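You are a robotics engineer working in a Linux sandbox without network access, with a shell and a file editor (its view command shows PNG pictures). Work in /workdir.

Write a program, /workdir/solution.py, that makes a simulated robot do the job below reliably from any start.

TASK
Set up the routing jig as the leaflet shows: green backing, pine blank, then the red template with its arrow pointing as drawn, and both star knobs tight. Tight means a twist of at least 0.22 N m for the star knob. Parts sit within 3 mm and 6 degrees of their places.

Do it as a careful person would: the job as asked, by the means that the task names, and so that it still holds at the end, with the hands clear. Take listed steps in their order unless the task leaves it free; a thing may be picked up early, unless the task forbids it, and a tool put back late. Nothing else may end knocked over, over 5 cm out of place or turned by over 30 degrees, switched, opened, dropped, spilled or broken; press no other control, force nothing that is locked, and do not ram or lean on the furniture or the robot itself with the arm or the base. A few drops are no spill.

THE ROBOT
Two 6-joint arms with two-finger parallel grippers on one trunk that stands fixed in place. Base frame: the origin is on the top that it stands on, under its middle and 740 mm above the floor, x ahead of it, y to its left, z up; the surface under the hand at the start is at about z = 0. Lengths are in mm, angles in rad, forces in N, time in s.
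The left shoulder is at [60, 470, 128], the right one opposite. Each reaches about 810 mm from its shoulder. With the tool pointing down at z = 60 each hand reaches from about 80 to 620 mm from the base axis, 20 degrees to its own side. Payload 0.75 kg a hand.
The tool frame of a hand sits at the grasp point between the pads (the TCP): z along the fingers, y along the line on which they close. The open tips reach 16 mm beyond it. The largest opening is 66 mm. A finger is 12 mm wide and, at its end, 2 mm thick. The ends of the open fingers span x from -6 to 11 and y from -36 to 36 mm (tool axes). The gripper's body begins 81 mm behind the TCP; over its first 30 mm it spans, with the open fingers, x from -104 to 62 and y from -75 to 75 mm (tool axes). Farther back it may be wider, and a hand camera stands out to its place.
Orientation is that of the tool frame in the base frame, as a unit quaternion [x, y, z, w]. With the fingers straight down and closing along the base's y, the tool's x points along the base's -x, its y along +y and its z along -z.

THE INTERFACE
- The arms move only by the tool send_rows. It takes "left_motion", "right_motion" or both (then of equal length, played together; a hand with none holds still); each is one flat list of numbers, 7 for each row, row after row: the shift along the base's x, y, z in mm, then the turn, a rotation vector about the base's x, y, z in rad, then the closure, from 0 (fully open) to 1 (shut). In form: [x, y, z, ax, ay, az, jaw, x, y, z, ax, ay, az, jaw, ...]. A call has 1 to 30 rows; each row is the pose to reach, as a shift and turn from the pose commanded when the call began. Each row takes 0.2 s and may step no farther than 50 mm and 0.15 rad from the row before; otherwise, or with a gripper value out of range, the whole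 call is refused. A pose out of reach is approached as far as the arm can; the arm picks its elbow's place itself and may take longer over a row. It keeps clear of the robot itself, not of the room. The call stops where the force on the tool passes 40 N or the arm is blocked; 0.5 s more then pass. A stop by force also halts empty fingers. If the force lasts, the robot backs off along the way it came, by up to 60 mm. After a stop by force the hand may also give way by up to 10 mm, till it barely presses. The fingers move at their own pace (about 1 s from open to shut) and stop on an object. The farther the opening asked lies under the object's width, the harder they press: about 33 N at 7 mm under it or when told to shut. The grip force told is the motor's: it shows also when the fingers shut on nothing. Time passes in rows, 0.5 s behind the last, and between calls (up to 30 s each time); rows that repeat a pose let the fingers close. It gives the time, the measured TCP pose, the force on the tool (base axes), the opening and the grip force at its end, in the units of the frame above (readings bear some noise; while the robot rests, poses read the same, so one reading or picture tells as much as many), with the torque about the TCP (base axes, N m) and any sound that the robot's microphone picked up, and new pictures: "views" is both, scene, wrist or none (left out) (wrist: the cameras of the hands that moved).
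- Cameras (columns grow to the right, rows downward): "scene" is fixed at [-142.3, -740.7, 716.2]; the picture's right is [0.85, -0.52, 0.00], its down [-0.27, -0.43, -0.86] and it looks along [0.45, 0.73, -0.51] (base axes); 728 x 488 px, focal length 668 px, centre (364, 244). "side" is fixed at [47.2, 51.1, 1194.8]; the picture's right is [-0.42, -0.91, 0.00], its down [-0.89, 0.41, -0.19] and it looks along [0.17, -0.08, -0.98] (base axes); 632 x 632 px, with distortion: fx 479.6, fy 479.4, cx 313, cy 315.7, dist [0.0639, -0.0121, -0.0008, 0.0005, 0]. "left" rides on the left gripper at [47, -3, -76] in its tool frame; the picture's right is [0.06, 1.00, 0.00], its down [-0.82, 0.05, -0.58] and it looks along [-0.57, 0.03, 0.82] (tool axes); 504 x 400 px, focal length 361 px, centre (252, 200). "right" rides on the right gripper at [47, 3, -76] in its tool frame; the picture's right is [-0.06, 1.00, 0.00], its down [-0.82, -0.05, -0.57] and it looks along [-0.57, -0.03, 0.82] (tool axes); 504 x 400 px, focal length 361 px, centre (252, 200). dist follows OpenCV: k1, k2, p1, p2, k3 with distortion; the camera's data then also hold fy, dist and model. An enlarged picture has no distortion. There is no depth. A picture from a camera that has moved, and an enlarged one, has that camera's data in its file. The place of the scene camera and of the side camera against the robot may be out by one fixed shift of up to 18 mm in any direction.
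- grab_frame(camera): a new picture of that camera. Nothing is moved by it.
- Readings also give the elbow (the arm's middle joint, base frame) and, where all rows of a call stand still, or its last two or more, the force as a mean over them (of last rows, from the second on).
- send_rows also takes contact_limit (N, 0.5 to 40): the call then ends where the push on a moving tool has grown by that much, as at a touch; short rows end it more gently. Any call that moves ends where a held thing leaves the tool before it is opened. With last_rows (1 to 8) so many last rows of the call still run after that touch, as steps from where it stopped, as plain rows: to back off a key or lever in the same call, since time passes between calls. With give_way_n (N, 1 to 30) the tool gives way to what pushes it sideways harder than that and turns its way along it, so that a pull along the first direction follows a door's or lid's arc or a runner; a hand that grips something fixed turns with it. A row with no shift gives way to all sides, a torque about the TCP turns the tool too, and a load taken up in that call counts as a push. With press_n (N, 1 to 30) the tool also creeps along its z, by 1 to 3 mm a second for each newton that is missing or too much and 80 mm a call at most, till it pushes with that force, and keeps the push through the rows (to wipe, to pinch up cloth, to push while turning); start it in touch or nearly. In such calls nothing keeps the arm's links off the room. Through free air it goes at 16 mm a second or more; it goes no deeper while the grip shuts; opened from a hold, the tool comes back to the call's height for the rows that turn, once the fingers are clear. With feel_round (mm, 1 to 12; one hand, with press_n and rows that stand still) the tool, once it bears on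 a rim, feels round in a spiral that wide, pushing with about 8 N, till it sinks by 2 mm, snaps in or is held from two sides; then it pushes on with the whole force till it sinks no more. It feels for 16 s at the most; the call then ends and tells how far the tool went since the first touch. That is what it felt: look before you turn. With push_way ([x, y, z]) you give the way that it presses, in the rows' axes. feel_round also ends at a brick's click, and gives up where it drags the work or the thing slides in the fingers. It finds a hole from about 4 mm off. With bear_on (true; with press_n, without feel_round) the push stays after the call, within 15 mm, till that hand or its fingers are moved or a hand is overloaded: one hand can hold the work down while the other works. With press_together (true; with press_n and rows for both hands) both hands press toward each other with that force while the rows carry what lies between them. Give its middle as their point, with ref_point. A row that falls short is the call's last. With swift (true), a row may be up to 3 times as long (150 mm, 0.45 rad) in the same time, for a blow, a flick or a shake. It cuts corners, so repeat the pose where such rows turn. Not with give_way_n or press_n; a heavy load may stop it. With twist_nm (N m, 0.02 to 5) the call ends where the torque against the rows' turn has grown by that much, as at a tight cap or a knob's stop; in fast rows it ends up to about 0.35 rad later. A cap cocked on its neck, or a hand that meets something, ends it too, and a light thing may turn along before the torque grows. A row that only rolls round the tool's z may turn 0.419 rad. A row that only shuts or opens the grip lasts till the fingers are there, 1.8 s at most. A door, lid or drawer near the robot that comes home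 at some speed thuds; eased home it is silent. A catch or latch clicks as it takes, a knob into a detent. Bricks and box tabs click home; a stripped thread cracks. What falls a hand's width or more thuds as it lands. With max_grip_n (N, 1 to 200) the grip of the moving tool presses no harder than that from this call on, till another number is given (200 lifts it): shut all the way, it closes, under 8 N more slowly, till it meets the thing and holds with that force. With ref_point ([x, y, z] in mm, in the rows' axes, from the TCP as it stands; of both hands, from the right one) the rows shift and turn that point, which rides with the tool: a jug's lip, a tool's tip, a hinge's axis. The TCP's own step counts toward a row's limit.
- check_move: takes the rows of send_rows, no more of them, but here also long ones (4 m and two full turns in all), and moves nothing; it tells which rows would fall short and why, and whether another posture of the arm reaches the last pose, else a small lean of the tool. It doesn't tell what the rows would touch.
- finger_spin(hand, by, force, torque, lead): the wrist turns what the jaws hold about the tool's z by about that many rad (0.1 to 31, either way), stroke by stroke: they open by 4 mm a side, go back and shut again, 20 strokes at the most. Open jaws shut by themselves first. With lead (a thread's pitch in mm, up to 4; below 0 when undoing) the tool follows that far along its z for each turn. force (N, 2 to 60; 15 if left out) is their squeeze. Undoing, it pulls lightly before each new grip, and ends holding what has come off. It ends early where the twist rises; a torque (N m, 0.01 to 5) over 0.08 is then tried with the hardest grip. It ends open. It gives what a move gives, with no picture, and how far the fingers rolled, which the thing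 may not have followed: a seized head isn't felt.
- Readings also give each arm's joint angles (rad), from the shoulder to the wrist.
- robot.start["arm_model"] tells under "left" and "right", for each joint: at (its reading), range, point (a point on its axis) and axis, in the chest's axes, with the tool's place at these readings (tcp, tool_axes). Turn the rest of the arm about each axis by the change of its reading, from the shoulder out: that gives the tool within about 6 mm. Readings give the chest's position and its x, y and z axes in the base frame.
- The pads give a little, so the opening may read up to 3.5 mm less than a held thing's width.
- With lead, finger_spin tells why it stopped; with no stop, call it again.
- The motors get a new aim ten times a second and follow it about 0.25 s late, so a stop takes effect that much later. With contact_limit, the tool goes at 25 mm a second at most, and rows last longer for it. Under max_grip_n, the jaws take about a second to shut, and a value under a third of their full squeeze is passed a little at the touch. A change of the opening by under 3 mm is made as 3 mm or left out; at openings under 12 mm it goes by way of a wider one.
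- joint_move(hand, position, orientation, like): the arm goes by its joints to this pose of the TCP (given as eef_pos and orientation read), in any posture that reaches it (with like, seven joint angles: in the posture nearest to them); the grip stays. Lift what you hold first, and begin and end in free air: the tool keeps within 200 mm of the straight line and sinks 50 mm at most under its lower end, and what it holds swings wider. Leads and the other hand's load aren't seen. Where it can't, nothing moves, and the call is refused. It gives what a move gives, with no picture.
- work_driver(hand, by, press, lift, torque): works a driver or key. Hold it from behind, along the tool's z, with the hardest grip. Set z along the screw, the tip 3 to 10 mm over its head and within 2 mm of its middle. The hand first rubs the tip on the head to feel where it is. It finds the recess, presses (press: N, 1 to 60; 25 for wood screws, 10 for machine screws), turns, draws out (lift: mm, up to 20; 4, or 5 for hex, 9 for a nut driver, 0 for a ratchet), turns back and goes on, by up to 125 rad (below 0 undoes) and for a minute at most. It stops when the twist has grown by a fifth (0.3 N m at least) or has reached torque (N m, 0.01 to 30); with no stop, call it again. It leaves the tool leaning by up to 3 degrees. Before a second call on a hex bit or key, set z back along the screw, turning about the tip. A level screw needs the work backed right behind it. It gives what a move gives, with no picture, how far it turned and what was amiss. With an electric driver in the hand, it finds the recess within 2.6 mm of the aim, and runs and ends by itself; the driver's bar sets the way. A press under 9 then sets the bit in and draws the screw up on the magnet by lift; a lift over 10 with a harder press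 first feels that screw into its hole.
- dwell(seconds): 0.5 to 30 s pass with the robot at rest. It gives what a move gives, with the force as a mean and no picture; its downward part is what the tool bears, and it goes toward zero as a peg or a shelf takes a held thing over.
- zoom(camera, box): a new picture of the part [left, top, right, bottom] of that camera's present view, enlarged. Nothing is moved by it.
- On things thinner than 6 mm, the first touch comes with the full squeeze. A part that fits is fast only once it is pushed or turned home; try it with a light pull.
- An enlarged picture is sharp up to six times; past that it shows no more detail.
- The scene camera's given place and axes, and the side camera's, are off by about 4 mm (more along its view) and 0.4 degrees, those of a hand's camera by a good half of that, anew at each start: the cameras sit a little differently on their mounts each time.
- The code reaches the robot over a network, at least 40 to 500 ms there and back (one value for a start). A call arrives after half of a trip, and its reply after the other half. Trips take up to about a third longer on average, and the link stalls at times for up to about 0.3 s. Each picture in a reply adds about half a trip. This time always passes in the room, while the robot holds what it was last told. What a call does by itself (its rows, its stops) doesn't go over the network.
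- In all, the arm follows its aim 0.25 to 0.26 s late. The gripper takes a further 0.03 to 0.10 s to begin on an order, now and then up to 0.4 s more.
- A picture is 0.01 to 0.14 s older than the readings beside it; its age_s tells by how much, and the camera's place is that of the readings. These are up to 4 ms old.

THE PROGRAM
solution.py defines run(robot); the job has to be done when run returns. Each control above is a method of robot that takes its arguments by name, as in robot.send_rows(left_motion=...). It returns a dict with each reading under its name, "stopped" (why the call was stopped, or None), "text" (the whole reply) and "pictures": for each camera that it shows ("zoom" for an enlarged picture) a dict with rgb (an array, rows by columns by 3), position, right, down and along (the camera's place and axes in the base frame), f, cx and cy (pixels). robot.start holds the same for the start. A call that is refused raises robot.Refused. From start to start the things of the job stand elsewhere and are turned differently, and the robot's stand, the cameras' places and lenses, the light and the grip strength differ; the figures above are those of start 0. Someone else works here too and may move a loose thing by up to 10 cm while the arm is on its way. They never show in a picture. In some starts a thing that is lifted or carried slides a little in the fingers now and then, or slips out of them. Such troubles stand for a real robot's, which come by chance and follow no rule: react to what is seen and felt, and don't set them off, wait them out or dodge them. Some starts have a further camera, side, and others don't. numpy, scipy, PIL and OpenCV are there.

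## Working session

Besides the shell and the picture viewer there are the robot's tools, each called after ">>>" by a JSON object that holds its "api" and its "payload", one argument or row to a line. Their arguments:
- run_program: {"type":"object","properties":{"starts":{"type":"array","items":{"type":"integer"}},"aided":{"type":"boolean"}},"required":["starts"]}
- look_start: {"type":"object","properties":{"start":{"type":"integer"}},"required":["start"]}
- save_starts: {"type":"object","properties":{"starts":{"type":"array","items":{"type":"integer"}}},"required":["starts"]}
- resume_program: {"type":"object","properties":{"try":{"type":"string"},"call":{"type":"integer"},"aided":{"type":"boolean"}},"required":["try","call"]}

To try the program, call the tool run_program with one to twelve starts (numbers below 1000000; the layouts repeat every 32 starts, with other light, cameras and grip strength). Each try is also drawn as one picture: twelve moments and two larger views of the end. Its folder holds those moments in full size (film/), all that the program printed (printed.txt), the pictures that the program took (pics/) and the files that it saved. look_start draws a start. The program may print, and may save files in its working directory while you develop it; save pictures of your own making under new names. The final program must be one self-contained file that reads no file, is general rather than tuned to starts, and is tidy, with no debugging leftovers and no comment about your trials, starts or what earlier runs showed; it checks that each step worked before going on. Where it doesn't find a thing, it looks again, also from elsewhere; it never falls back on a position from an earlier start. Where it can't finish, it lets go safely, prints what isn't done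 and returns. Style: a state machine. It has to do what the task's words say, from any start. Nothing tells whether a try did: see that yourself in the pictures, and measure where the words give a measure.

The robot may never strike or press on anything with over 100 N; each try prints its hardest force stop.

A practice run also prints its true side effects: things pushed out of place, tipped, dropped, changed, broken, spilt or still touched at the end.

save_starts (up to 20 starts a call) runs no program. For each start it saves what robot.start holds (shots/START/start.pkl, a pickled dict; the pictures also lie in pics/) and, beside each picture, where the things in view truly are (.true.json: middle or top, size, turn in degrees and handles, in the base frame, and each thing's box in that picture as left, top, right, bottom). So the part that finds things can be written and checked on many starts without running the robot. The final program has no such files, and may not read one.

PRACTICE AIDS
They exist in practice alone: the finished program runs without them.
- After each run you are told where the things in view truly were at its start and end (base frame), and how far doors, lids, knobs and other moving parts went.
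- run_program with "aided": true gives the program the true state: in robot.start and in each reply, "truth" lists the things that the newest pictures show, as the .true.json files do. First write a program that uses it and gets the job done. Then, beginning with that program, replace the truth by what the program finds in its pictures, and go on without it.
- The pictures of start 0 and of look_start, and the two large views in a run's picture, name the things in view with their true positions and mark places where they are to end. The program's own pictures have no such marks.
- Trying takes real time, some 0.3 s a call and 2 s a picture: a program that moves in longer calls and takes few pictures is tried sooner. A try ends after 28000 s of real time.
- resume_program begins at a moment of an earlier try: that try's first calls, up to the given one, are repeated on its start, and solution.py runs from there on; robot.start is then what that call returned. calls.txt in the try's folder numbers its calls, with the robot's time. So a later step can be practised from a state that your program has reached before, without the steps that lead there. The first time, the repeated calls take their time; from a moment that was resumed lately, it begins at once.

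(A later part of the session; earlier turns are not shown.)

```bash
cd /workdir; cat src/10_geom.py src/40_things.py; cat dev/devrun.py dev/logger.py dev/build.py
```

```text
import copy
import enum
import functools
import itertools
import math

import cv2
import numpy as np
from scipy.spatial.transform import Rotation

# ----------------------------------------------------------------------------
# Geometry. A pose is a 4 x 4 matrix; lengths are in mm, angles in rad.
# ----------------------------------------------------------------------------

UP = np.array([0.0, 0.0, 1.0])
TOOL_DOWN = np.diag([-1.0, 1.0, -1.0])
rad = math.radians


def rot_x(a):
    c, s = math.cos(a), math.sin(a)
    return np.array([[1, 0, 0], [0, c, -s], [0, s, c]])


def rot_y(a):
    c, s = math.cos(a), math.sin(a)
    return np.array([[c, 0, s], [0, 1, 0], [-s, 0, c]])


def rot_z(a):
    c, s = math.cos(a), math.sin(a)
    return np.array([[c, -s, 0], [s, c, 0], [0, 0, 1]])


def rot_of(vector):
    return cv2.Rodrigues(np.asarray(vector, float))[0]


def vector_of(rotation):
    return Rotation.from_matrix(rotation).as_rotvec()


def pose(position=(0, 0, 0), rotation=None):
    m = np.eye(4)
    m[:3, 3] = position
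    if rotation is not None:
        m[:3, :3] = rotation
    return m


def inverse(m):
    return pose(-m[:3, :3].T @ m[:3, 3], m[:3, :3].T)


def apply(m, points):
    return np.asarray(points, float) @ m[:3, :3].T + m[:3, 3]


def nudge(six):
    """The pose of a shift (first three) and a rotation vector (last three)."""
    return pose(six[:3], rot_of(six[3:]))


def six_of(m):
    return np.r_[m[:3, 3], vector_of(m[:3, :3])]


def shifted(m, shift):
    return pose(shift) @ m


def raised(m, height):
    return shifted(m, UP * height)


def yaw_of(m):
    return math.atan2(m[1, 0], m[0, 0])


def lean_of(m):
    """The angle between a pose's z axis and the vertical."""
    return math.acos(np.clip(m[2, 2], -1, 1))


def wrap(angle, period=2 * math.pi):
    return (angle + period / 2) % period - period / 2


def unit(v):
    v = np.asarray(v, float)
    return v / np.maximum(np.linalg.norm(v, axis=-1, keepdims=True), 1e-9)


def tool_axes(yaw, pitch=0.0, roll=0.0):
    """Fingers down, turned by yaw; a pitch above 0 swings them to the camera's side."""
    return rot_z(yaw) @ rot_y(pitch) @ rot_x(roll) @ TOOL_DOWN


# ----------------------------------------------------------------------------
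# The things of the job. A thing's frame is at the middle of its top face.
# ----------------------------------------------------------------------------

def rise(value, low, high):
    return np.clip((value - low) / (high - low), 0, 1)


def dull(t):
    return 1 - rise(np.hypot(t[..., 1], t[..., 2]), 0.12, 0.22)


def pale_wood(t):
    return (rise(t[..., 1] + t[..., 2], 0.2, 0.33) * rise(t[..., 2] - t[..., 1], -0.03, 0.04)
            * (1 - rise(t[..., 2], 0.5, 0.7)))


def dark_wood(t):
    return rise(t[..., 1], 0.13, 0.21) * rise(t[..., 1] - t[..., 2], -0.04, 0.02) * (1 - rise(t[..., 1], 0.45, 0.6))


def red(t):
    return rise(t[..., 1] - t[..., 2], 0.2, 0.45)


def green(t):
    return rise(-t[..., 1], 0.1, 0.22)


def brass(t):
    return rise(t[..., 2] - t[..., 1], 0.14, 0.3) * rise(t[..., 2], 0.3, 0.45) * rise(t[..., 1], -0.15, -0.05)


def white(t):
    return dull(t) * rise(t[..., 0], -0.3, 0.3)


def ivory(t):
    return (1 - rise(np.hypot(t[..., 1], t[..., 2]), 0.2, 0.32)) * rise(t[..., 0], -0.6, 0.1)


def steel(t):
    return dull(t) * (0.6 + 0.4 * rise(np.abs(t[..., 0]), 0.1, 0.4))


def black(t):
    return dull(t) * (1 - rise(t[..., 0], -0.6, 0.1))


def star():
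    """The outline of a knob's six lobes."""
    lobe = [(-30, 13.6), (-21, 14.6), (-12, 16.2), (-6, 17.4), (0, 18.0), (6, 17.4), (12, 16.2), (21, 14.6)]
    corners = np.array([rot_z(rad(turn + angle))[:, 0] * radius for turn in range(0, 360, 60) for angle, radius in lobe])
    following = np.roll(corners, -1, 0)
    return (corners + following) / 2, unit(np.cross(following - corners, UP))


def block(length, width, low, high, x=0.0, y=0.0):
    """A solid for clearance checks: its frame, its half sizes and whether it is round."""
    return pose([x, y, (low + high) / 2]), np.array([length, width, high - low]) / 2, False


def rod(radius, low, high, x=0.0, y=0.0):
    return pose([x, y, (low + high) / 2]), np.array([radius, radius, (high - low) / 2]), True


def skin(half, is_round, step=14.0):
    """Points along the rims of a solid, at several heights."""
    rim = circle(half[0], count=12)[0] if is_round else rectangle(2 * half[0], 2 * half[1], step)[0]
    return np.vstack([rim + UP * z for z in np.linspace(-half[2], half[2], 2 + int(half[2] / 15))])


class Kind:
    """What one sort of thing looks like and how much room it takes."""

    def __init__(self, name, size, likeness, edges=None, solids=None):
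        self.name, self.size, self.likeness = name, np.array(size, float), likeness
        length, width, self.height = size
        self.edges = edges or [Prism(rectangle(length, width), -self.height, 0, 0.6)]
        self.solids = solids or [block(length, width, -self.height, 0)]
        self.round = self.solids[0][2]
        self.middle = np.array([0, 0, -self.height / 2])
        self.hulls = [apply(frame, skin(half, is_round)) for frame, half, is_round in self.solids]
        self.points = np.vstack(self.hulls)


BASE_HEIGHT = 18.0
STUD_HEIGHT = 57.0
PIN_HOLES = [(38.4, 60.0), (38.4, -60.0)]
PEG_HOLES = [(-35.2, 45.0), (-35.2, -45.0)]
STUDS = [(0.0, 80.0), (0.0, -80.0)]
ARROW = [(-52, -7), (20, -7), (20, -18), (54, 0), (20, 18), (20, 7), (-52, 7)]

BASE = Kind("base", (140, 250, 18), pale_wood,
            [Prism(rectangle(140, 250, 6), -18, 0)]
            + [Mark(circle(4.25, *hole, 20), -0.6) for hole in PIN_HOLES]
            + [Mark(circle(6.3, *hole, 24), -0.6) for hole in PEG_HOLES],
            [block(140, 250, -18, 0)] + [rod(3, 0, STUD_HEIGHT, *stud) for stud in STUDS])
FENCE = Kind("fence", (160, 20, 35), steel,
             [Prism(rectangle(160, 20), -24, 0, 0.9)] + [Pin(circle(4, x, 0, 12), -34.5, -25) for x in (60, -60)],
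             [block(160, 20, -24, 0), rod(4, -35, -24, 60), rod(4, -35, -24, -60)])
PEG = Kind("peg", (12, 12, 40), brass,
           [Prism(circle(6), -39, -1), Mark(circle(5), 0, CREASE), Mark(circle(5), -40, CREASE, -1)], [rod(6, -40, 0)])
BACKING = Kind("backing", (150, 56, 12), green)
BLANK = Kind("blank", (150, 56, 19), pale_wood)
TEMPLATE = Kind("template", (192, 54, 8), red,
                [Prism(rectangle(192, 54), -8, 0, 0.6), Mark(polygon(ARROW, 3), 0)]
                + [Mark(circle(3.4, x, 0, 16), -0.3) for x in (80, -80)])
COLLAR = Kind("collar", (22, 22, 10), ivory,
              [Prism(circle(11, count=40), -10, 0), Mark(circle(3.3, count=20), 0)], [rod(11, -10, 0)])
KNOB = Kind("knob", (36, 32, 24), black,
            [Prism(star(), -12, 0, 1.0), Mark(circle(5.03), 0, INLAY)], [rod(18, -12, 0), rod(10, -24, -12)])
BOARDS = (BACKING, BLANK, TEMPLATE)
HOLDER = Kind("holder", (180, 94, 20), dark_wood)
LEAFLET = Kind("leaflet", (297, 420, 1), white, [Mark(rectangle(297, 420, 8), 0, OUTLINE)],
               [block(357, 420, -110, 0, -30)])
REST = Kind("template rest", (124, 50, 12), dark_wood)
FINGERS = Kind("fingers", (10, 70, 70), black, [Lines([
    (np.multiply(a, [1, way, 1]), np.multiply(b, [1, way, 1]), np.multiply(out, [1, way, 1]))
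    for way in (1, -1) for a, b, out in (((8.3, 35.2, 16), (18, 53.7, -30), (1, 0, 0)),
                                         ((8.3, 33, 16), (-1.5, 33, 16.2), (0, -1, 0)),
                                         ((-1.5, 33, 16.2), (-10.9, 33, -40), (0, -1, 0)))], 1.2)])


class Solids:
    """A set of boxes and rods, placed in the room."""

    def __init__(self, placed):
        """placed: (pose, solids) pairs."""
        rows = [(inverse(place @ frame), half, is_round) for place, solids in placed
                for frame, half, is_round in solids]
        self.backs, self.halves, self.round = map(np.array, zip(*rows))

    def distance(self, points):
        """From each point to the nearest solid; below 0 inside one."""
        local = np.abs(points @ self.backs[:, :3, :3].transpose(0, 2, 1) + self.backs[:, None, :3, 3])
        local[self.round, :, 0] = np.hypot(local[self.round, :, 0], local[self.round, :, 1])
        local[self.round, :, 1] = -1e3
        beyond = local - self.halves[:, None]
        outside = np.maximum(beyond, 0)
        return (np.sqrt(np.einsum("ijk,ijk->ij", outside, outside)) + np.minimum(beyond.max(2), 0)).min(0)

    def above_bench(self):
        """The same without the first solid, which is the bench itself."""
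        rest = copy.copy(self)
        rest.backs, rest.halves, rest.round = self.backs[1:], self.halves[1:], self.round[1:]
        return rest

    def hide(self, eye, point):
        return self.distance(np.linspace(eye, point, 60)).min() < -1
_out=open('out.txt','w'); _kept=[]; _snaps=[]; _base=0
np.set_printoptions(precision=2,suppress=True,linewidth=200)
def note(*a): print(*a,file=_out,flush=True)
def keep(view,kind,T): _kept.append((len(_R.log)-1,kind.name,inverse(view.pose)@T))
def _plain(o,memo):
    if id(o) in memo: return memo[id(o)]
    if type(o).__name__ in ('Job','Arm','Chain','Step','Calibration','Bench','Thing','Plan','Grasp'):
        d=memo[id(o)]={'__class__':type(o).__name__}
        d.update({k:_plain(v,memo) for k,v in vars(o).items() if k!='sightings'}); return d
    if isinstance(o,Kind): return '@k'+o.name
    if o is _R: return '@robot'
    if isinstance(o,(list,tuple)): return [_plain(v,memo) for v in o]
    if isinstance(o,dict): return {k:v for k,v in o.items() if k!='pictures'}
    if isinstance(o,np.ndarray): return o.copy()
    return o
def _live(o,memo):
    if id(o) in memo: return memo[id(o)]
    if isinstance(o,dict) and '__class__' in o:
        x=memo[id(o)]=object.__new__(globals()[o['__class__']]); x.sightings={}
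        for k,v in o.items():
            if k!='__class__': setattr(x,k,_live(v,memo))
        return x
    if isinstance(o,str) and o=='@robot': return _R
    if isinstance(o,str) and o[:2]=='@k': return [v for v in globals().values() if isinstance(v,Kind) and v.name==o[2:]][0]
    if isinstance(o,list): return [_live(v,memo) for v in o]
    return o
def snapshot(job,state):
    note('   call',_base+len(_R.log)); _snaps.append((_base+len(_R.log),state.name,_plain(job,{})))
def run(robot):
    global _R,_base
    import os,glob,traceback
    _R=Rec(robot)
    try:
        if 'arm_model' not in robot.start or robot.start['time']>0:
            d,_base=open('/workdir/dev/resume.txt').read().split(); _base=int(_base)
            _,name,data=[s for s in _pk.load(open(glob.glob(f'/workdir/runs/{d}*/snaps.pkl')[0],'rb')) if s[0]==_base][0]
            job=_live(data,{}); job.run(State[name])
        else: Job(_R).run()
    except Exception: note(traceback.format_exc()); raise
    finally: _R.save(); _pk.dump(_kept,open('kept.pkl','wb')); _pk.dump(_snaps,open('snaps.pkl','wb'))
import pickle as _pk, time as _tm
class Rec:
    def __init__(s,robot): s._r=robot; s.log=[]; s.start=robot.start; s.Refused=robot.Refused; s.tag=None
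    def __getattr__(s,n):
        f=getattr(s._r,n)
        def g(**k):
            r=f(**k); s.log.append(dict(name=n,args=k,r=r,tag=s.tag)); return r
        return g
    def save(s):
        def slim(r):
            r=dict(r); r['pictures']={c:{**p,'rgb':cv2.imencode('.png',p['rgb'])[1]} for c,p in (r.get('pictures') or {}).items()}; return r
        _pk.dump(dict(start=slim(s.start),log=[{**l,'r':slim(l['r'])} for l in s.log]),open('log.pkl','wb'))
import sys,glob
parts=sorted(glob.glob('/workdir/src/[0-9]*.py'))
s=''.join(open(p).read() for p in parts)
open('/workdir/dev/core.py','w').write(s)
for e in sys.argv[1:]: s+='\n'+open(e).read()
open('/workdir/solution.py','w').write(s)
```

```bash
cd /workdir; sed -n 14,112p src/60_plan.py; python3 dev/build.py dev/logger.py dev/devrun.py
```

```text
def finger_points():
    """Points on one shut finger and its carrier, each with the room that it needs."""
    rows = []
    for back in (0, 3, 6, 10, 14, 19, 25, 32, 40, 50, 62, 76):
        depth = min(back, 62)
        for x in np.linspace(-1.5 - 0.45 * depth, 8.3 + 0.2 * depth + 0.15 * max(depth - 25, 0), 3 + back // 20):
            rows += [(x, y, 16 - back, 0.7 + 0.06 * back) for y in (0.15 * max(back - 20, 0), 2.2 + 0.43 * depth)]
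    return np.array(rows)


FINGER = finger_points()
HAND = np.array([(x, y, z, 6) for z, xs in ((-72, (-24, 0, 24)), (-84, (-37, 30)), (-100, (-37, 30)))
                 for x in xs for y in np.linspace(-77, 77, 9)]
                + [(x, y, z, 6) for x, z in ((52, -73), (63, -85), (50, -94)) for y in (-10, 10)]
                + [(x, y, z, 8) for x, z in ((-60, -90), (-82, -81), (-104, -85), (-104, -110), (-90, -130))
                   for y in (-23, 0, 23)]
                + [(0, 0, z, 48) for z in (-140, -170, -200)], float)


class Thing:
    def __init__(self, kind, place, loose=True):
        self.kind, self.pose, self.loose = kind, place, loose

    @property
    def middle(self):
        return apply(self.pose, self.kind.middle)


def level(kind, place):
    """The pose of a thing, made exact where it plainly rests flat, its top up if it has two alike."""
    if place[2, 2] < -0.1 and kind not in (FENCE, KNOB):
        place = place @ pose(2 * kind.middle, rot_x(math.pi))
    if lean_of(place) < rad(2.5 if kind is FENCE else 6 if kind.round else 3):
        middle = apply(place, kind.middle)
        if abs(middle[2] - kind.height / 2) < 2.5:
            middle[2] = kind.height / 2
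        return pose(middle - kind.middle, rot_z(yaw_of(place)))
    return place


def alike(kind, place, any_spin=False):
    """The poses in which a thing looks the same as in this one."""
    if not kind.round:
        return [place] if kind is TEMPLATE else [place, place @ pose(rotation=rot_z(math.pi))]
    if lean_of(place) > rad(8) and kind is not KNOB:
        across = unit(np.cross(UP, place[:3, 2]))
        place = pose(place[:3, 3], np.c_[np.cross(across, place[:3, 2]), across, place[:3, 2]])
        ends = [place, place @ pose(2 * kind.middle, rot_y(math.pi))]
        return [end @ pose(rotation=rot_z(spin)) for end in ends for spin in (0, math.pi)]
    count = 6 if kind is KNOB and not any_spin else 24
    return [place @ pose(rotation=rot_z(spin)) for spin in np.arange(count) * 2 * math.pi / count]


class Grasp:
    """A way to hold a thing. Only some suit putting it in its place.

    tool is the tool's pose in the frame of the held thing. The fingers may come down rolled
    against the thing, at the pose entry; it rights itself between them as they shut.
    """

    def __init__(self, cost, point, axes, width, installs=False, pad=PAD, roll=0):
        rolled = axes @ rot_x(rad(roll))
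        self.cost, self.width, self.installs = cost + 2 * bool(roll), width, installs and not roll
        self.tool, self.entry = (pose(np.array(point) - turn @ pad, turn) for turn in (axes, rolled))
        self.opening = min(FULL_OPENING, width + 13 + abs(roll) / 2)


@functools.cache
def grasps_of(kind):
    """All ways to hold a kind of thing, the best first."""
    grasps = []
    if kind is KNOB:
        grasps += [Grasp(0, (0, 0, -9), tool_axes(0), 31, True, PAD * [0, 1, 1])]
        grasps += [Grasp(1 + abs(pitch) / 30, (0, 0, -7), tool_axes(0, rad(pitch)), 31, roll=roll)
                   for pitch in (0, 15, -15, 30, -30, 42, -42) for roll in (0, 12, -12)]
    elif kind.round:
        depths = (12, 7) if kind is PEG else (3.5, 2.2)
        for pitch, deep, back in itertools.product((0, 10, -10, 20, -20, 30, -30, 40, -40, 50, -50, 60, -60), (0, 1), (0, 3.5)):
            if abs(pitch) > 30 or pitch == 0 or not back:
                grasps.append(Grasp(abs(pitch) / 20 + deep / 2 + back / 4, (0, 0, -depths[deep]), tool_axes(0, rad(pitch)),
                                    kind.size[0], abs(pitch) <= 30, PAD + UP * back))
        grasps += [Grasp(4 + abs(pitch - 90) / 30, kind.middle, tool_axes(0, rad(pitch * way)), kind.size[0], pad=PAD + UP * 3)
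                   for pitch in (75, 90, 105) for way in (1, -1)]
    else:
        depth, most_roll = {FENCE: (13, 12), BACKING: (2.8, 5), BLANK: (4.5, 6), TEMPLATE: (2.2, 4)}[kind]
        for yaw, along, pitch, roll in itertools.product((0, math.pi), (0, 18, -18, 36, -36, 54, -54),
                                                         (0, 15, -15, 30, -30, 42, -42), (0, most_roll, -most_roll)):
            # The camera has to see the thing's end.
            ahead = (kind.size[0] / 2 - along * math.cos(yaw))
            sees_end = ahead < {15: 76, 0: 112}.get(pitch, 200)
            grasps.append(Grasp(abs(along) / 20 + abs(pitch) / 12, (along, 0, -depth + abs(pitch) / 18),
                                tool_axes(yaw, rad(pitch)), kind.size[1],
                                sees_end and abs(along) < 40 and abs(pitch) < 20, roll=roll))
    if kind is FENCE:
        grasps += [Grasp(1 + abs(along) / 20 + abs(pitch) / 40, (along, 0, -12),
                         rot_x(math.pi / 2) @ tool_axes(yaw, rad(pitch)), 24, pad=PAD + UP)
                   for yaw in (0, math.pi) for along in (0, 20, -20, 38, -38) for pitch in (0, 20, -20, 40, -40, 50, -50)]
```

>>> {"api": "run_program", "payload": {
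  "starts": [2,7,12]
}}

```text
start 2: the program ran to its end; ended at 1026 s after 533 calls; force stops 0; side effects: none; picture: runs/019_start2/film.png
truly, at the start (base frame, mm): aluminum fence middle [125.0, 116.0, 18.0], turned 43.0 degrees; fiberboard backing middle [485.0, 483.0, 6.0], turned -176.0 degrees; pine blank middle [304.0, -133.0, 10.0], turned 5.0 degrees; arrow template middle [381.0, 373.0, 16.0], turned -5.0 degrees; stop peg middle [230.0, -19.0, 20.0], turned 171.0 degrees; spacer collar middle [153.0, 380.0, 5.0], turned -130.0 degrees; stop peg middle [408.0, -83.0, 20.0], turned 63.0 degrees; spacer collar middle [190.0, -45.0, 5.0], turned 105.0 degrees; star knob middle [462.0, 200.0, 12.0], turned -8.0 degrees; star knob middle [123.0, -7.0, 12.0], turned 163.0 degrees; template rest middle [381.0, 373.0, 6.0], turned -5.0 degrees; peg holder middle [348.0, -10.0, 10.0], turned -90.0 degrees; routing jig leaflet middle [595.0, 173.0, 133.0], turned -90.0 degrees; cracked pane middle [358.0, -233.0, 67.0], turned 0.0 degrees; pane stand middle [358.0, -230.0, 15.0], turned 0.0 degrees; amber pane middle [328.0, -359.0, 78.0], turned -180.0 degrees
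truly, at the end (base frame, mm): aluminum fence middle [377.0, 195.0, 25.0], turned 90.0 degrees; fiberboard backing middle [338.0, 196.0, 24.0], turned 90.0 degrees; pine blank middle [337.0, 194.0, 39.0], turned -90.0 degrees; arrow template middle [338.0, 195.0, 53.0], turned -90.0 degrees; stop peg middle [303.0, 240.0, 24.0], turned 164.0 degrees; spacer collar middle [338.0, 115.0, 62.0], turned -144.0 degrees; stop peg middle [303.0, 150.0, 24.0], turned 74.0 degrees; spacer collar middle [337.0, 275.0, 62.0], turned 101.0 degrees; star knob middle [338.0, 275.0, 79.0], turned -108.0 degrees; star knob middle [338.0, 116.0, 79.0], turned -108.0 degrees; thumb nut middle [282.0, -359.0, 149.0], turned -90.0 degrees; lantern roof middle [328.0, -405.0, 165.0], turned -90.0 degrees; thumb nut middle [374.0, -451.0, 149.0], turned -90.0 degrees; amber pane middle [282.0, -405.0, 78.0], turned -90.0 degrees; amber pane middle [328.0, -359.0, 78.0], turned -180.0 degrees; lantern frame middle [328.0, -405.0, 76.0], turned -90.0 degrees
The backing is not in its place.
The jig is set up.

start 7: the program ran to its end; ended at 911 s after 428 calls; force stops 0; side effects: none; picture: runs/019_start7/film.png
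truly, at the start (base frame, mm): aluminum fence middle [195.0, 154.0, 21.0], turned -19.0 degrees; fiberboard backing middle [302.0, 496.0, 6.0], turned 163.0 degrees; pine blank middle [364.0, -133.0, 10.0], turned 1.0 degrees; arrow template middle [309.0, 391.0, 16.0], turned -2.0 degrees; stop peg middle [148.0, -46.0, 20.0], turned 113.0 degrees; spacer collar middle [97.0, 1.0, 5.0], turned 172.0 degrees; stop peg middle [444.0, 267.0, 6.0], turned 89.0 degrees; spacer collar middle [118.0, 159.0, 5.0], turned 120.0 degrees; star knob middle [200.0, 2.0, 12.0], turned 164.0 degrees; star knob middle [439.0, 84.0, 12.0], turned -95.0 degrees; peg holder middle [348.0, -10.0, 10.0], turned -90.0 degrees; cracked pane middle [358.0, -233.0, 67.0], turned 0.0 degrees; pane stand middle [358.0, -230.0, 15.0], turned 0.0 degrees; template rest middle [309.0, 391.0, 6.0], turned -2.0 degrees; routing jig leaflet middle [592.0, 160.0, 133.0], turned -90.0 degrees; lantern roof middle [328.0, -405.0, 165.0], turned -90.0 degrees
truly, at the end (base frame, mm): aluminum fence middle [377.0, 195.0, 25.0], turned -90.0 degrees; fiberboard backing middle [338.0, 196.0, 24.0], turned 90.0 degrees; pine blank middle [338.0, 195.0, 39.0], turned -90.0 degrees; arrow template middle [338.0, 195.0, 53.0], turned -90.0 degrees; stop peg middle [303.0, 240.0, 24.0], turned 27.0 degrees; spacer collar middle [337.0, 275.0, 62.0], turned 114.0 degrees; stop peg middle [303.0, 150.0, 24.0], turned 68.0 degrees; spacer collar middle [338.0, 115.0, 62.0], turned 111.0 degrees; star knob middle [338.0, 275.0, 79.0], turned -28.0 degrees; star knob middle [338.0, 116.0, 79.0], turned 140.0 degrees; thumb nut middle [282.0, -359.0, 149.0], turned -90.0 degrees; lantern roof middle [328.0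, -405.0, 165.0], turned -90.0 degrees; thumb nut middle [374.0, -451.0, 149.0], turned -90.0 degrees; lantern frame middle [328.0, -405.0, 76.0], turned -90.0 degrees; cracked pane middle [358.0, -233.0, 67.0], turned 0.0 degrees; template rest middle [308.0, 391.0, 6.0], turned -2.0 degrees
Stopped: stopped in row 4 (left hand): the held thing left the tool; the commanded pose is now the measured one
Not done: template, right knob

start 12: the program ran to its end; ended at 663 s after 362 calls; force stops 0; side effects: none; picture: runs/019_start12/film.png
truly, at the start (base frame, mm): aluminum fence middle [93.0, 30.0, 18.0], turned -102.0 degrees; fiberboard backing middle [356.0, 506.0, 6.0], turned 178.0 degrees; pine blank middle [347.0, -104.0, 10.0], turned 2.0 degrees; arrow template middle [327.0, 407.0, 16.0], turned 5.0 degrees; stop peg middle [169.0, 185.0, 20.0], turned 87.0 degrees; spacer collar middle [198.0, 346.0, 5.0], turned 160.0 degrees; stop peg middle [353.0, 330.0, 20.0], turned -9.0 degrees; spacer collar middle [189.0, 149.0, 5.0], turned -28.0 degrees; star knob middle [447.0, 216.0, 12.0], turned -97.0 degrees; star knob middle [190.0, 291.0, 12.0], turned 152.0 degrees; thumb nut middle [374.0, -451.0, 149.0], turned -90.0 degrees; lantern roof middle [328.0, -405.0, 165.0], turned -90.0 degrees; thumb nut middle [282.0, -359.0, 149.0], turned -90.0 degrees; amber pane middle [328.0, -359.0, 78.0], turned -180.0 degrees; amber pane middle [282.0, -405.0, 78.0], turned -90.0 degrees; lantern frame middle [328.0, -405.0, 76.0], turned -90.0 degrees
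truly, at the end (base frame, mm): aluminum fence middle [377.0, 195.0, 25.0], turned -90.0 degrees; fiberboard backing middle [338.0, 195.0, 24.0], turned 89.0 degrees; pine blank middle [337.0, 196.0, 39.0], turned 90.0 degrees; arrow template middle [338.0, 195.0, 53.0], turned -90.0 degrees; stop peg middle [303.0, 240.0, 24.0], turned 73.0 degrees; spacer collar middle [338.0, 116.0, 62.0], turned 158.0 degrees; stop peg middle [303.0, 150.0, 24.0], turned -45.0 degrees; spacer collar middle [338.0, 275.0, 62.0], turned 19.0 degrees; star knob middle [338.0, 274.0, 79.0], turned 175.0 degrees; star knob middle [338.0, 115.0, 79.0], turned -106.0 degrees; thumb nut middle [282.0, -359.0, 149.0], turned -90.0 degrees; lantern roof middle [328.0, -405.0, 165.0], turned -90.0 degrees; thumb nut middle [374.0, -451.0, 149.0], turned -90.0 degrees; amber pane middle [282.0, -405.0, 78.0], turned -90.0 degrees; amber pane middle [328.0, -359.0, 78.0], turned -180.0 degrees; lantern frame middle [328.0, -405.0, 76.0], turned -90.0 degrees
The jig is set up.
```

```bash
cd /workdir; grep -v "^held\|^align\|call \|^stroke\|^feel" runs/019_start2/out.txt | cut -c1-150 | awk '/backing/{f=1} f' | head -70
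```

```text
stock backing [(array([484.2, 485.5,   6. ]), 0)] [(0.94, 86)]
stock blank [(array([ 303.9, -131.9,    9.5]), 0)] [(0.8, 86)]
stock fence [(array([124.4, 116.6,  17.5]), 0)] [(0.73, 47)]
stock peg [(array([231.3, -17.7,  20. ]), 0), (array([408.4, -81.1,  20. ]), 0)] [(0.83, 60), (0.69, 27)]
stock collar [(array([152.4, 380.9,   5. ]), 0), (array([190.4, -44.1,   5. ]), 0)] [(0.9, 49), (0.71, 33)]
stock knob [(array([123.2,  -6.9,  12. ]), 0), (array([462.4, 202.7,  12. ]), 0)] [(0.8, 86), (0.8, 61)]
calib [338.1 196.6] 14 [3.54 8.64 7.89 3.4  0.86 3.83] [6.25 7.93 8.79 2.88 1.02 4.7 ] [-0.   -0.   -0.   -0.01  0.01 -0.06] [-0.02 -0.01 -0.01  0.08 
STATE CHOOSE None t 79.0
plan left 1.48 True [124. 117.  35.] [ 0.3  0.  -0.7] [377. 197.  42.]
STATE APPROACH fence t 79.0
near [-1.45  0.06 -0.67 -0.06 -0.44 -0.13] s0.98 n0.66
STATE GRASP fence t 103.0
shut 19.6 [-0.7   0.02  0.89  0.11  0.14  0.13]
STATE CARRY fence t 110.4
STATE INSERT fence t 114.2
reached [ 0.63 -0.48 -0.66  0.91 -0.82 -0.31] [-1. -0. -0.]
STATE CHECK fence t 130.5
placed fence [ 0.27 -0.3  -0.45] 0.6 deg s1.00 n0.66
STATE CHOOSE fence t 131.7
plan left 0.08 True [231. -18.  40.] [ 3.3  0.  -1. ] [303. 241.  44.]
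STATE APPROACH left peg t 131.7
near [ 0.04  0.31 -0.22  0.15  0.34 -0.06] s0.68 n1.00
STATE GRASP left peg t 135.5
shut 10.4 [ 0.84  0.3   0.67 -0.09  0.32 -0.04]
STATE CARRY left peg t 144.3
STATE INSERT left peg t 147.7
reached [ 1.26 -0.77 -1.54  2.17 -3.97  0.61] [-1.  2.  4.]
STATE CHECK left peg t 167.7
placed left peg [ 0.48 -1.36  0.92] 3.2 deg s0.89 n1.00
STATE CHOOSE left peg t 168.9
plan left 1.24 True [408. -81.  40.] [-0.7  0.  -0.5] [303. 151.  44.]
STATE APPROACH right peg t 168.9
near [0.23 0.44 0.51 0.15 0.09 0.05] s0.97 n1.00
STATE GRASP right peg t 173.2
shut 10.5 [ 2.72  0.31  1.09 -0.1   0.46  0.04]
STATE CARRY right peg t 185.2
STATE INSERT right peg t 189.2
reached [ 2.89  2.53 14.84 -0.12 -1.22 -0.35] [-4.  1. 12.]
reached [ 0.26  1.18 -0.09 -0.69 -2.03 -0.8 ] [-1.  1.  4.]
STATE CHECK right peg t 238.9
placed right peg [ 0.94 -0.54 -0.37] 0.9 deg s0.78 n1.00
STATE CHOOSE right peg t 240.7
plan left 0.81 True [484. 486.  12.] [3.3 0.  8.2] [338. 197.  30.]
STATE APPROACH backing t 240.7
near [ 0.26 -0.   -0.04 -0.   -0.09  0.01] s0.95 n0.62
STATE GRASP backing t 244.7
shut 55.1 [ 0.4   0.23  0.92  0.12  0.07 -0.3 ]
STATE CARRY backing t 254.3
STATE INSERT backing t 259.8
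down 21.5 [-0.42  0.21 -0.33] [-1.  1. -2.]
reached [-0.23 -0.48 21.16 -0.09  0.12 -0.02] [-1.  1. -2.]
STATE CHECK backing t 275.2
placed backing [-3.85  2.09  4.31] 0.8 deg s0.92 n0.62
placed backing [-3.85  2.09  4.31] 0.8 deg s0.92 n0.62
STATE SEARCH backing t 276.4
stock backing [(array([338.8, 200.4,  37.1]), 10)] [(0.77, 60)]
STATE CHOOSE backing t 285.1
STATE SEARCH backing t 285.1
stock template [(array([380.4, 374.4,  17.2]), 0)] [(0.95, 254)]
stock backing [(array([339.3, 196. ,  29.8]), 10)] [(0.57, 36)]
stock blank [(array([ 305.1, -129.7,   12.1]), 0)] [(0.71, 61)]
stock fence [] []
stock peg [] []
stock collar [(array([152.6, 381. ,   5. ]), 0), (array([191.4, -45.1,   5. ]), 0)] [(0.85, 64), (0.75, 37)]
stock knob [(array([123.5,  -7.1,  12. ]), 0), (array([462. , 202.9,  12. ]), 0)] [(0.86, 51), (0.73, 22)]
STATE CHOOSE backing t 367.0
STATE SEARCH backing t 367.0
stock template [(array([380.2, 373.9,  16. ]), 0)] [(0.93, 247)]
stock backing [(array([338.7, 197.6,  27.8]), 9)] [(0.63, 38)]
stock blank [(array([ 305.8, -131.9,    9.5]), 0)] [(0.66, 55)]
```

```bash
cd /workdir; grep -v "^held\|^align\|^stroke\|^feel\|call " runs/019_start7/out.txt | cut -c1-150 | tail -75
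```

```text
shut 53.3 [-0.9  -0.19  1.29  0.01  0.2  -0.1 ]
STATE CARRY template t 486.1
STATE INSERT template t 491.6
reached [-0.18 -0.72  2.16  0.17  1.2  -0.1 ] [-1. -0.  2.]
STATE CHECK template t 518.5
placed template [-0.55 -0.25  0.97] 0.9 deg s0.96 n0.63
STATE CHOOSE template t 519.9
plan left 3.52 True [102.   1.  10.] [8.4 0.  5.7] [344. 274.  67.]
STATE APPROACH left collar t 519.9
near [ 1.35 -0.45 -0.72 -0.03  0.55 -0.03] s0.92 n1.00
STATE GRASP left collar t 525.9
shut 20.5 [-0.79  0.58  0.64 -0.03  0.    0.08]
STATE CARRY left collar t 539.1
STATE INSERT left collar t 543.4
reached [ 0.04 -0.44  1.4   0.29 -3.16 -0.3 ] [-8.  5. 11.]
STATE CHECK left collar t 568.5
placed left collar [-0.   -0.53  1.21] 0.2 deg s0.90 n1.00
STATE CHOOSE left collar t 569.9
STATE SEARCH right collar t 569.9
stock template [] []
stock backing [] []
stock blank [] []
stock fence [] []
stock peg [] []
stock collar [(array([124.1, 157.5,   5. ]), 0)] [(1.0, 25)]
stock knob [(array([205.4,   1.3,  12. ]), 0), (array([445.5,  82.6,  12. ]), 0)] [(0.85, 90), (0.77, 43)]
STATE CHOOSE right collar t 631.5
plan left 1.89 True [124. 157.  10.] [5.2 0.  8.1] [344. 114.  67.]
STATE APPROACH right collar t 631.5
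near [-0.38  1.32 -0.35 -0.02 -0.74 -0.  ] s1.00 n1.00
STATE GRASP right collar t 644.5
shut 20.2 [-1.4   0.23 -0.62  0.07 -0.14 -0.14]
STATE CARRY right collar t 656.0
STATE INSERT right collar t 659.5
reached [-0.03  0.63 -0.52 -0.01  1.54  0.14] [ 0. -2.  4.]
STATE CHECK right collar t 673.3
placed right collar [0.12 0.3  2.16] 2.1 deg s1.00 n1.00
STATE CHOOSE right collar t 674.8
plan left 0.01 True [205.   1.  24.] [0. 0. 2.] [344. 274.  91.]
STATE APPROACH left knob t 674.8
near [-1.04  0.8   0.85  0.13  0.62 -0.47] s0.87 n1.00
STATE GRASP left knob t 677.7
shut 31.0 [ 0.65  0.01  0.97  0.01  0.24 -0.13]
STATE CARRY left knob t 689.6
STATE INSERT left knob t 694.2
down 2 [-0.35 -1.45  5.75] [-4.  0. 10.]
pull [-0.01 -0.35  5.02] [-0.02 -0.14  0.03] [  4.  -2. -19.]
STATE TIGHTEN left knob t 714.9
twist 0.34 31.0 0.27
twist 0.38 31.0 0.31
twist 0.48 31.0 0.41
STATE CHECK left knob t 777.9
placed left knob [-1.74 -0.56  1.56] 1.6 deg s0.78 n1.00
STATE CHOOSE left knob t 779.3
plan left 0.2 True [446.  83.  24.] [0. 0. 2.] [344. 114.  91.]
STATE APPROACH right knob t 779.3
near [-0.35 -0.96  2.08 -0.09  0.32 -0.07] s0.82 n1.00
STATE GRASP right knob t 788.0
shut 31.0 [-0.59 -1.09  1.25  0.36 -0.12  0.12]
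STATE CARRY right knob t 802.8
STATE INSERT right knob t 808.9
down 2 [ 0.07 -1.06  5.95] [-1.  2.  7.]
pull [ 0.25 -0.73  5.56] [-0.13 -0.19  0.03] [  1.  -0. -11.]
STATE TIGHTEN right knob t 829.5
twist 0.3 31.0 0.235
twist 0.43 31.0 0.365
twist 0.51 31.0 0.445
STATE CHECK right knob t 892.8
placed right knob [-0.61  0.38  0.69] 1.5 deg s0.83 n1.00
STATE CHOOSE right knob t 894.2
STATE INSPECT None t 894.2
placed template [-0.43  0.41 12.54] 3.2 deg s0.55 n1.92
placed left knob [ 1.15 -2.83  2.65] 1.4 deg s0.49 n1.98
placed right knob [-0.01  3.    7.8 ] 3.0 deg s0.71 n1.98
STATE FINISH None t 904.4
```

```bash
cd /workdir; grep -v "^held\|^align\|call \|^stroke\|^feel" runs/019_start2/out.txt | cut -c1-150 | awk '/t 367.0/{f=1} f' | grep -v "^stock \(templ\|blank\|fence\|peg\|collar\|knob\)" | head -50; echo; grep -v "^held\|^align\|^stroke\|^feel" runs/019_start7/out.txt | cut -c1-190 | grep -B14 -A30 STOPPED
```

```text
STATE CHOOSE backing t 367.0
STATE SEARCH backing t 367.0
stock backing [(array([338.7, 197.6,  27.8]), 9)] [(0.63, 38)]
STATE CHOOSE backing t 452.8
STATE SEARCH backing t 452.8
stock backing [(array([338.9, 198. ,  27.3]), 8)] [(0.68, 34)]
STATE CHOOSE backing t 524.6
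STATE SEARCH backing t 524.6
stock backing [(array([338.9, 197.3,  23.4]), 0)] [(0.71, 45)]
STATE CHOOSE backing t 591.0
STATE CHOOSE backing t 591.0
plan right 6.76 False [ 305. -131.   23.] [3.3 0.  6.5] [349.  -8.  39.]
STATE APPROACH blank t 591.0
near [ 0.1  -0.25 -0.62 -0.03 -0.09 -0.17] s0.94 n0.63
STATE GRASP blank t 606.6
shut 55.1 [ 0.4  -0.49  0.7   0.23  0.16  0.02]
STATE CARRY blank t 617.1
STATE SET_DOWN blank t 619.1
set [1.03 1.44 1.93] [-1.  0. 10.]
STATE CHOOSE blank t 628.7
plan left 0.89 True [350.  -7.  41.] [3.3 0.  6.5] [338. 197.  49.]
STATE APPROACH blank t 628.7
near [-1.67  0.12 -1.59 -0.14 -0.21  0.12] s1.00 n0.64
STATE GRASP blank t 636.7
shut 55.1 [-0.38 -0.04 -0.53  0.01 -0.17  0.01]
STATE CARRY blank t 647.9
STATE INSERT blank t 652.7
down 8 [-0.15 -1.35  0.86] [-0.  0.  0.]
down 4 [ 0.85 -0.93  0.91] [-0. -1. -0.]
reached [ 1.09  0.86  4.94  0.26 -0.34 -0.08] [-0. -1. -0.]
STATE CHECK blank t 668.5
placed blank [0.01 0.01 0.39] 1.3 deg s0.88 n0.62
STATE CHOOSE blank t 669.6
plan left 1.13 True [381. 374.  20.] [3.3 0.  8.8] [338. 197.  57.]
STATE APPROACH template t 669.6
near [ 0.62  0.28 -1.17  0.05 -0.37 -0.02] s0.98 n0.65
STATE GRASP template t 673.9
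shut 53.0 [-0.92 -0.17  1.48  0.18 -0.06 -0.02]
STATE CARRY template t 682.5
STATE INSERT template t 687.2
reached [ 0.43  0.11  2.24  0.1  -0.93 -0.05] [-7.  8. 12.]
STATE CHECK template t 719.5
placed template [-0.18 -0.18  0.63] 0.4 deg s0.91 n0.65
STATE CHOOSE template t 720.7
plan left 1.33 True [191. -44.  13.] [5.2 0.  6.8] [338. 277.  67.]
STATE APPROACH left collar t 720.7
near [ 0.28 -0.04 -0.75  0.21 -0.87  0.04] s0.99 n1.00
STATE GRASP left collar t 726.1
shut 20.1 [ 0.69 -0.09 -1.25  0.14  0.09 -0.11]
STATE CARRY left collar t 735.8

STATE CHECK left peg t 195.0
   call 81
placed left peg [ 0.03  0.49 -0.2 ] 0.4 deg s0.84 n1.00
STATE CHOOSE left peg t 196.5
   call 83
plan left 18.75 False [430. 266.   7.] [-14.    0.  -16.7] [180. 213.   6.]
STATE APPROACH right peg t 196.5
   call 83
near [ 0.05 -0.36  0.85 -0.   -2.3   0.14] s0.79 n1.00
STATE GRASP right peg t 202.6
   call 85
shut 10.8 [-1.73  0.09  1.99  0.27 -0.37 -0.05]
STATE CARRY right peg t 214.6
   call 93
STOPPED stopped in row 4 (left hand): the held thing left the tool; the commanded pose is now the measured one
STATE RECOVER right peg t 217.4
   call 94
STATE SEARCH right peg t 220.5
   call 96
stock peg [(array([450.8, 264.7,   7.1]), 89)] [(0.88, 46)]
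STATE CHOOSE right peg t 229.5
   call 100
plan left 18.73 False [431. 265.   7.] [-14.    0.  -16.7] [180. 213.   6.]
STATE APPROACH right peg t 229.5
   call 100
near [ 0.2  -0.93  1.32  0.06  0.1   0.14] s0.77 n1.00
STATE GRASP right peg t 238.8
   call 102
shut 10.8 [-0.19 -0.89  0.3   0.18 -0.04  0.13]
STATE CARRY right peg t 251.6
   call 111
STATE SET_DOWN right peg t 256.7
   call 112
set [-0.83 -0.29 -0.75] [-1.  2.  5.]
STATE CHOOSE right peg t 264.5
   call 117
plan left 10.43 False [199. 247.   5.] [-10.9   0.   -1.9] [170. 130.  40.]
STATE APPROACH right peg t 264.5
   call 117
near [-0.14  0.84 -0.14 -0.08  0.7   0.08] s0.89 n0.98
STATE GRASP right peg t 271.2
   call 119
shut 10.4 [-1.81 -0.32  0.22  0.22 -0.18 -0.28]
STATE CARRY right peg t 282.6
   call 127
```

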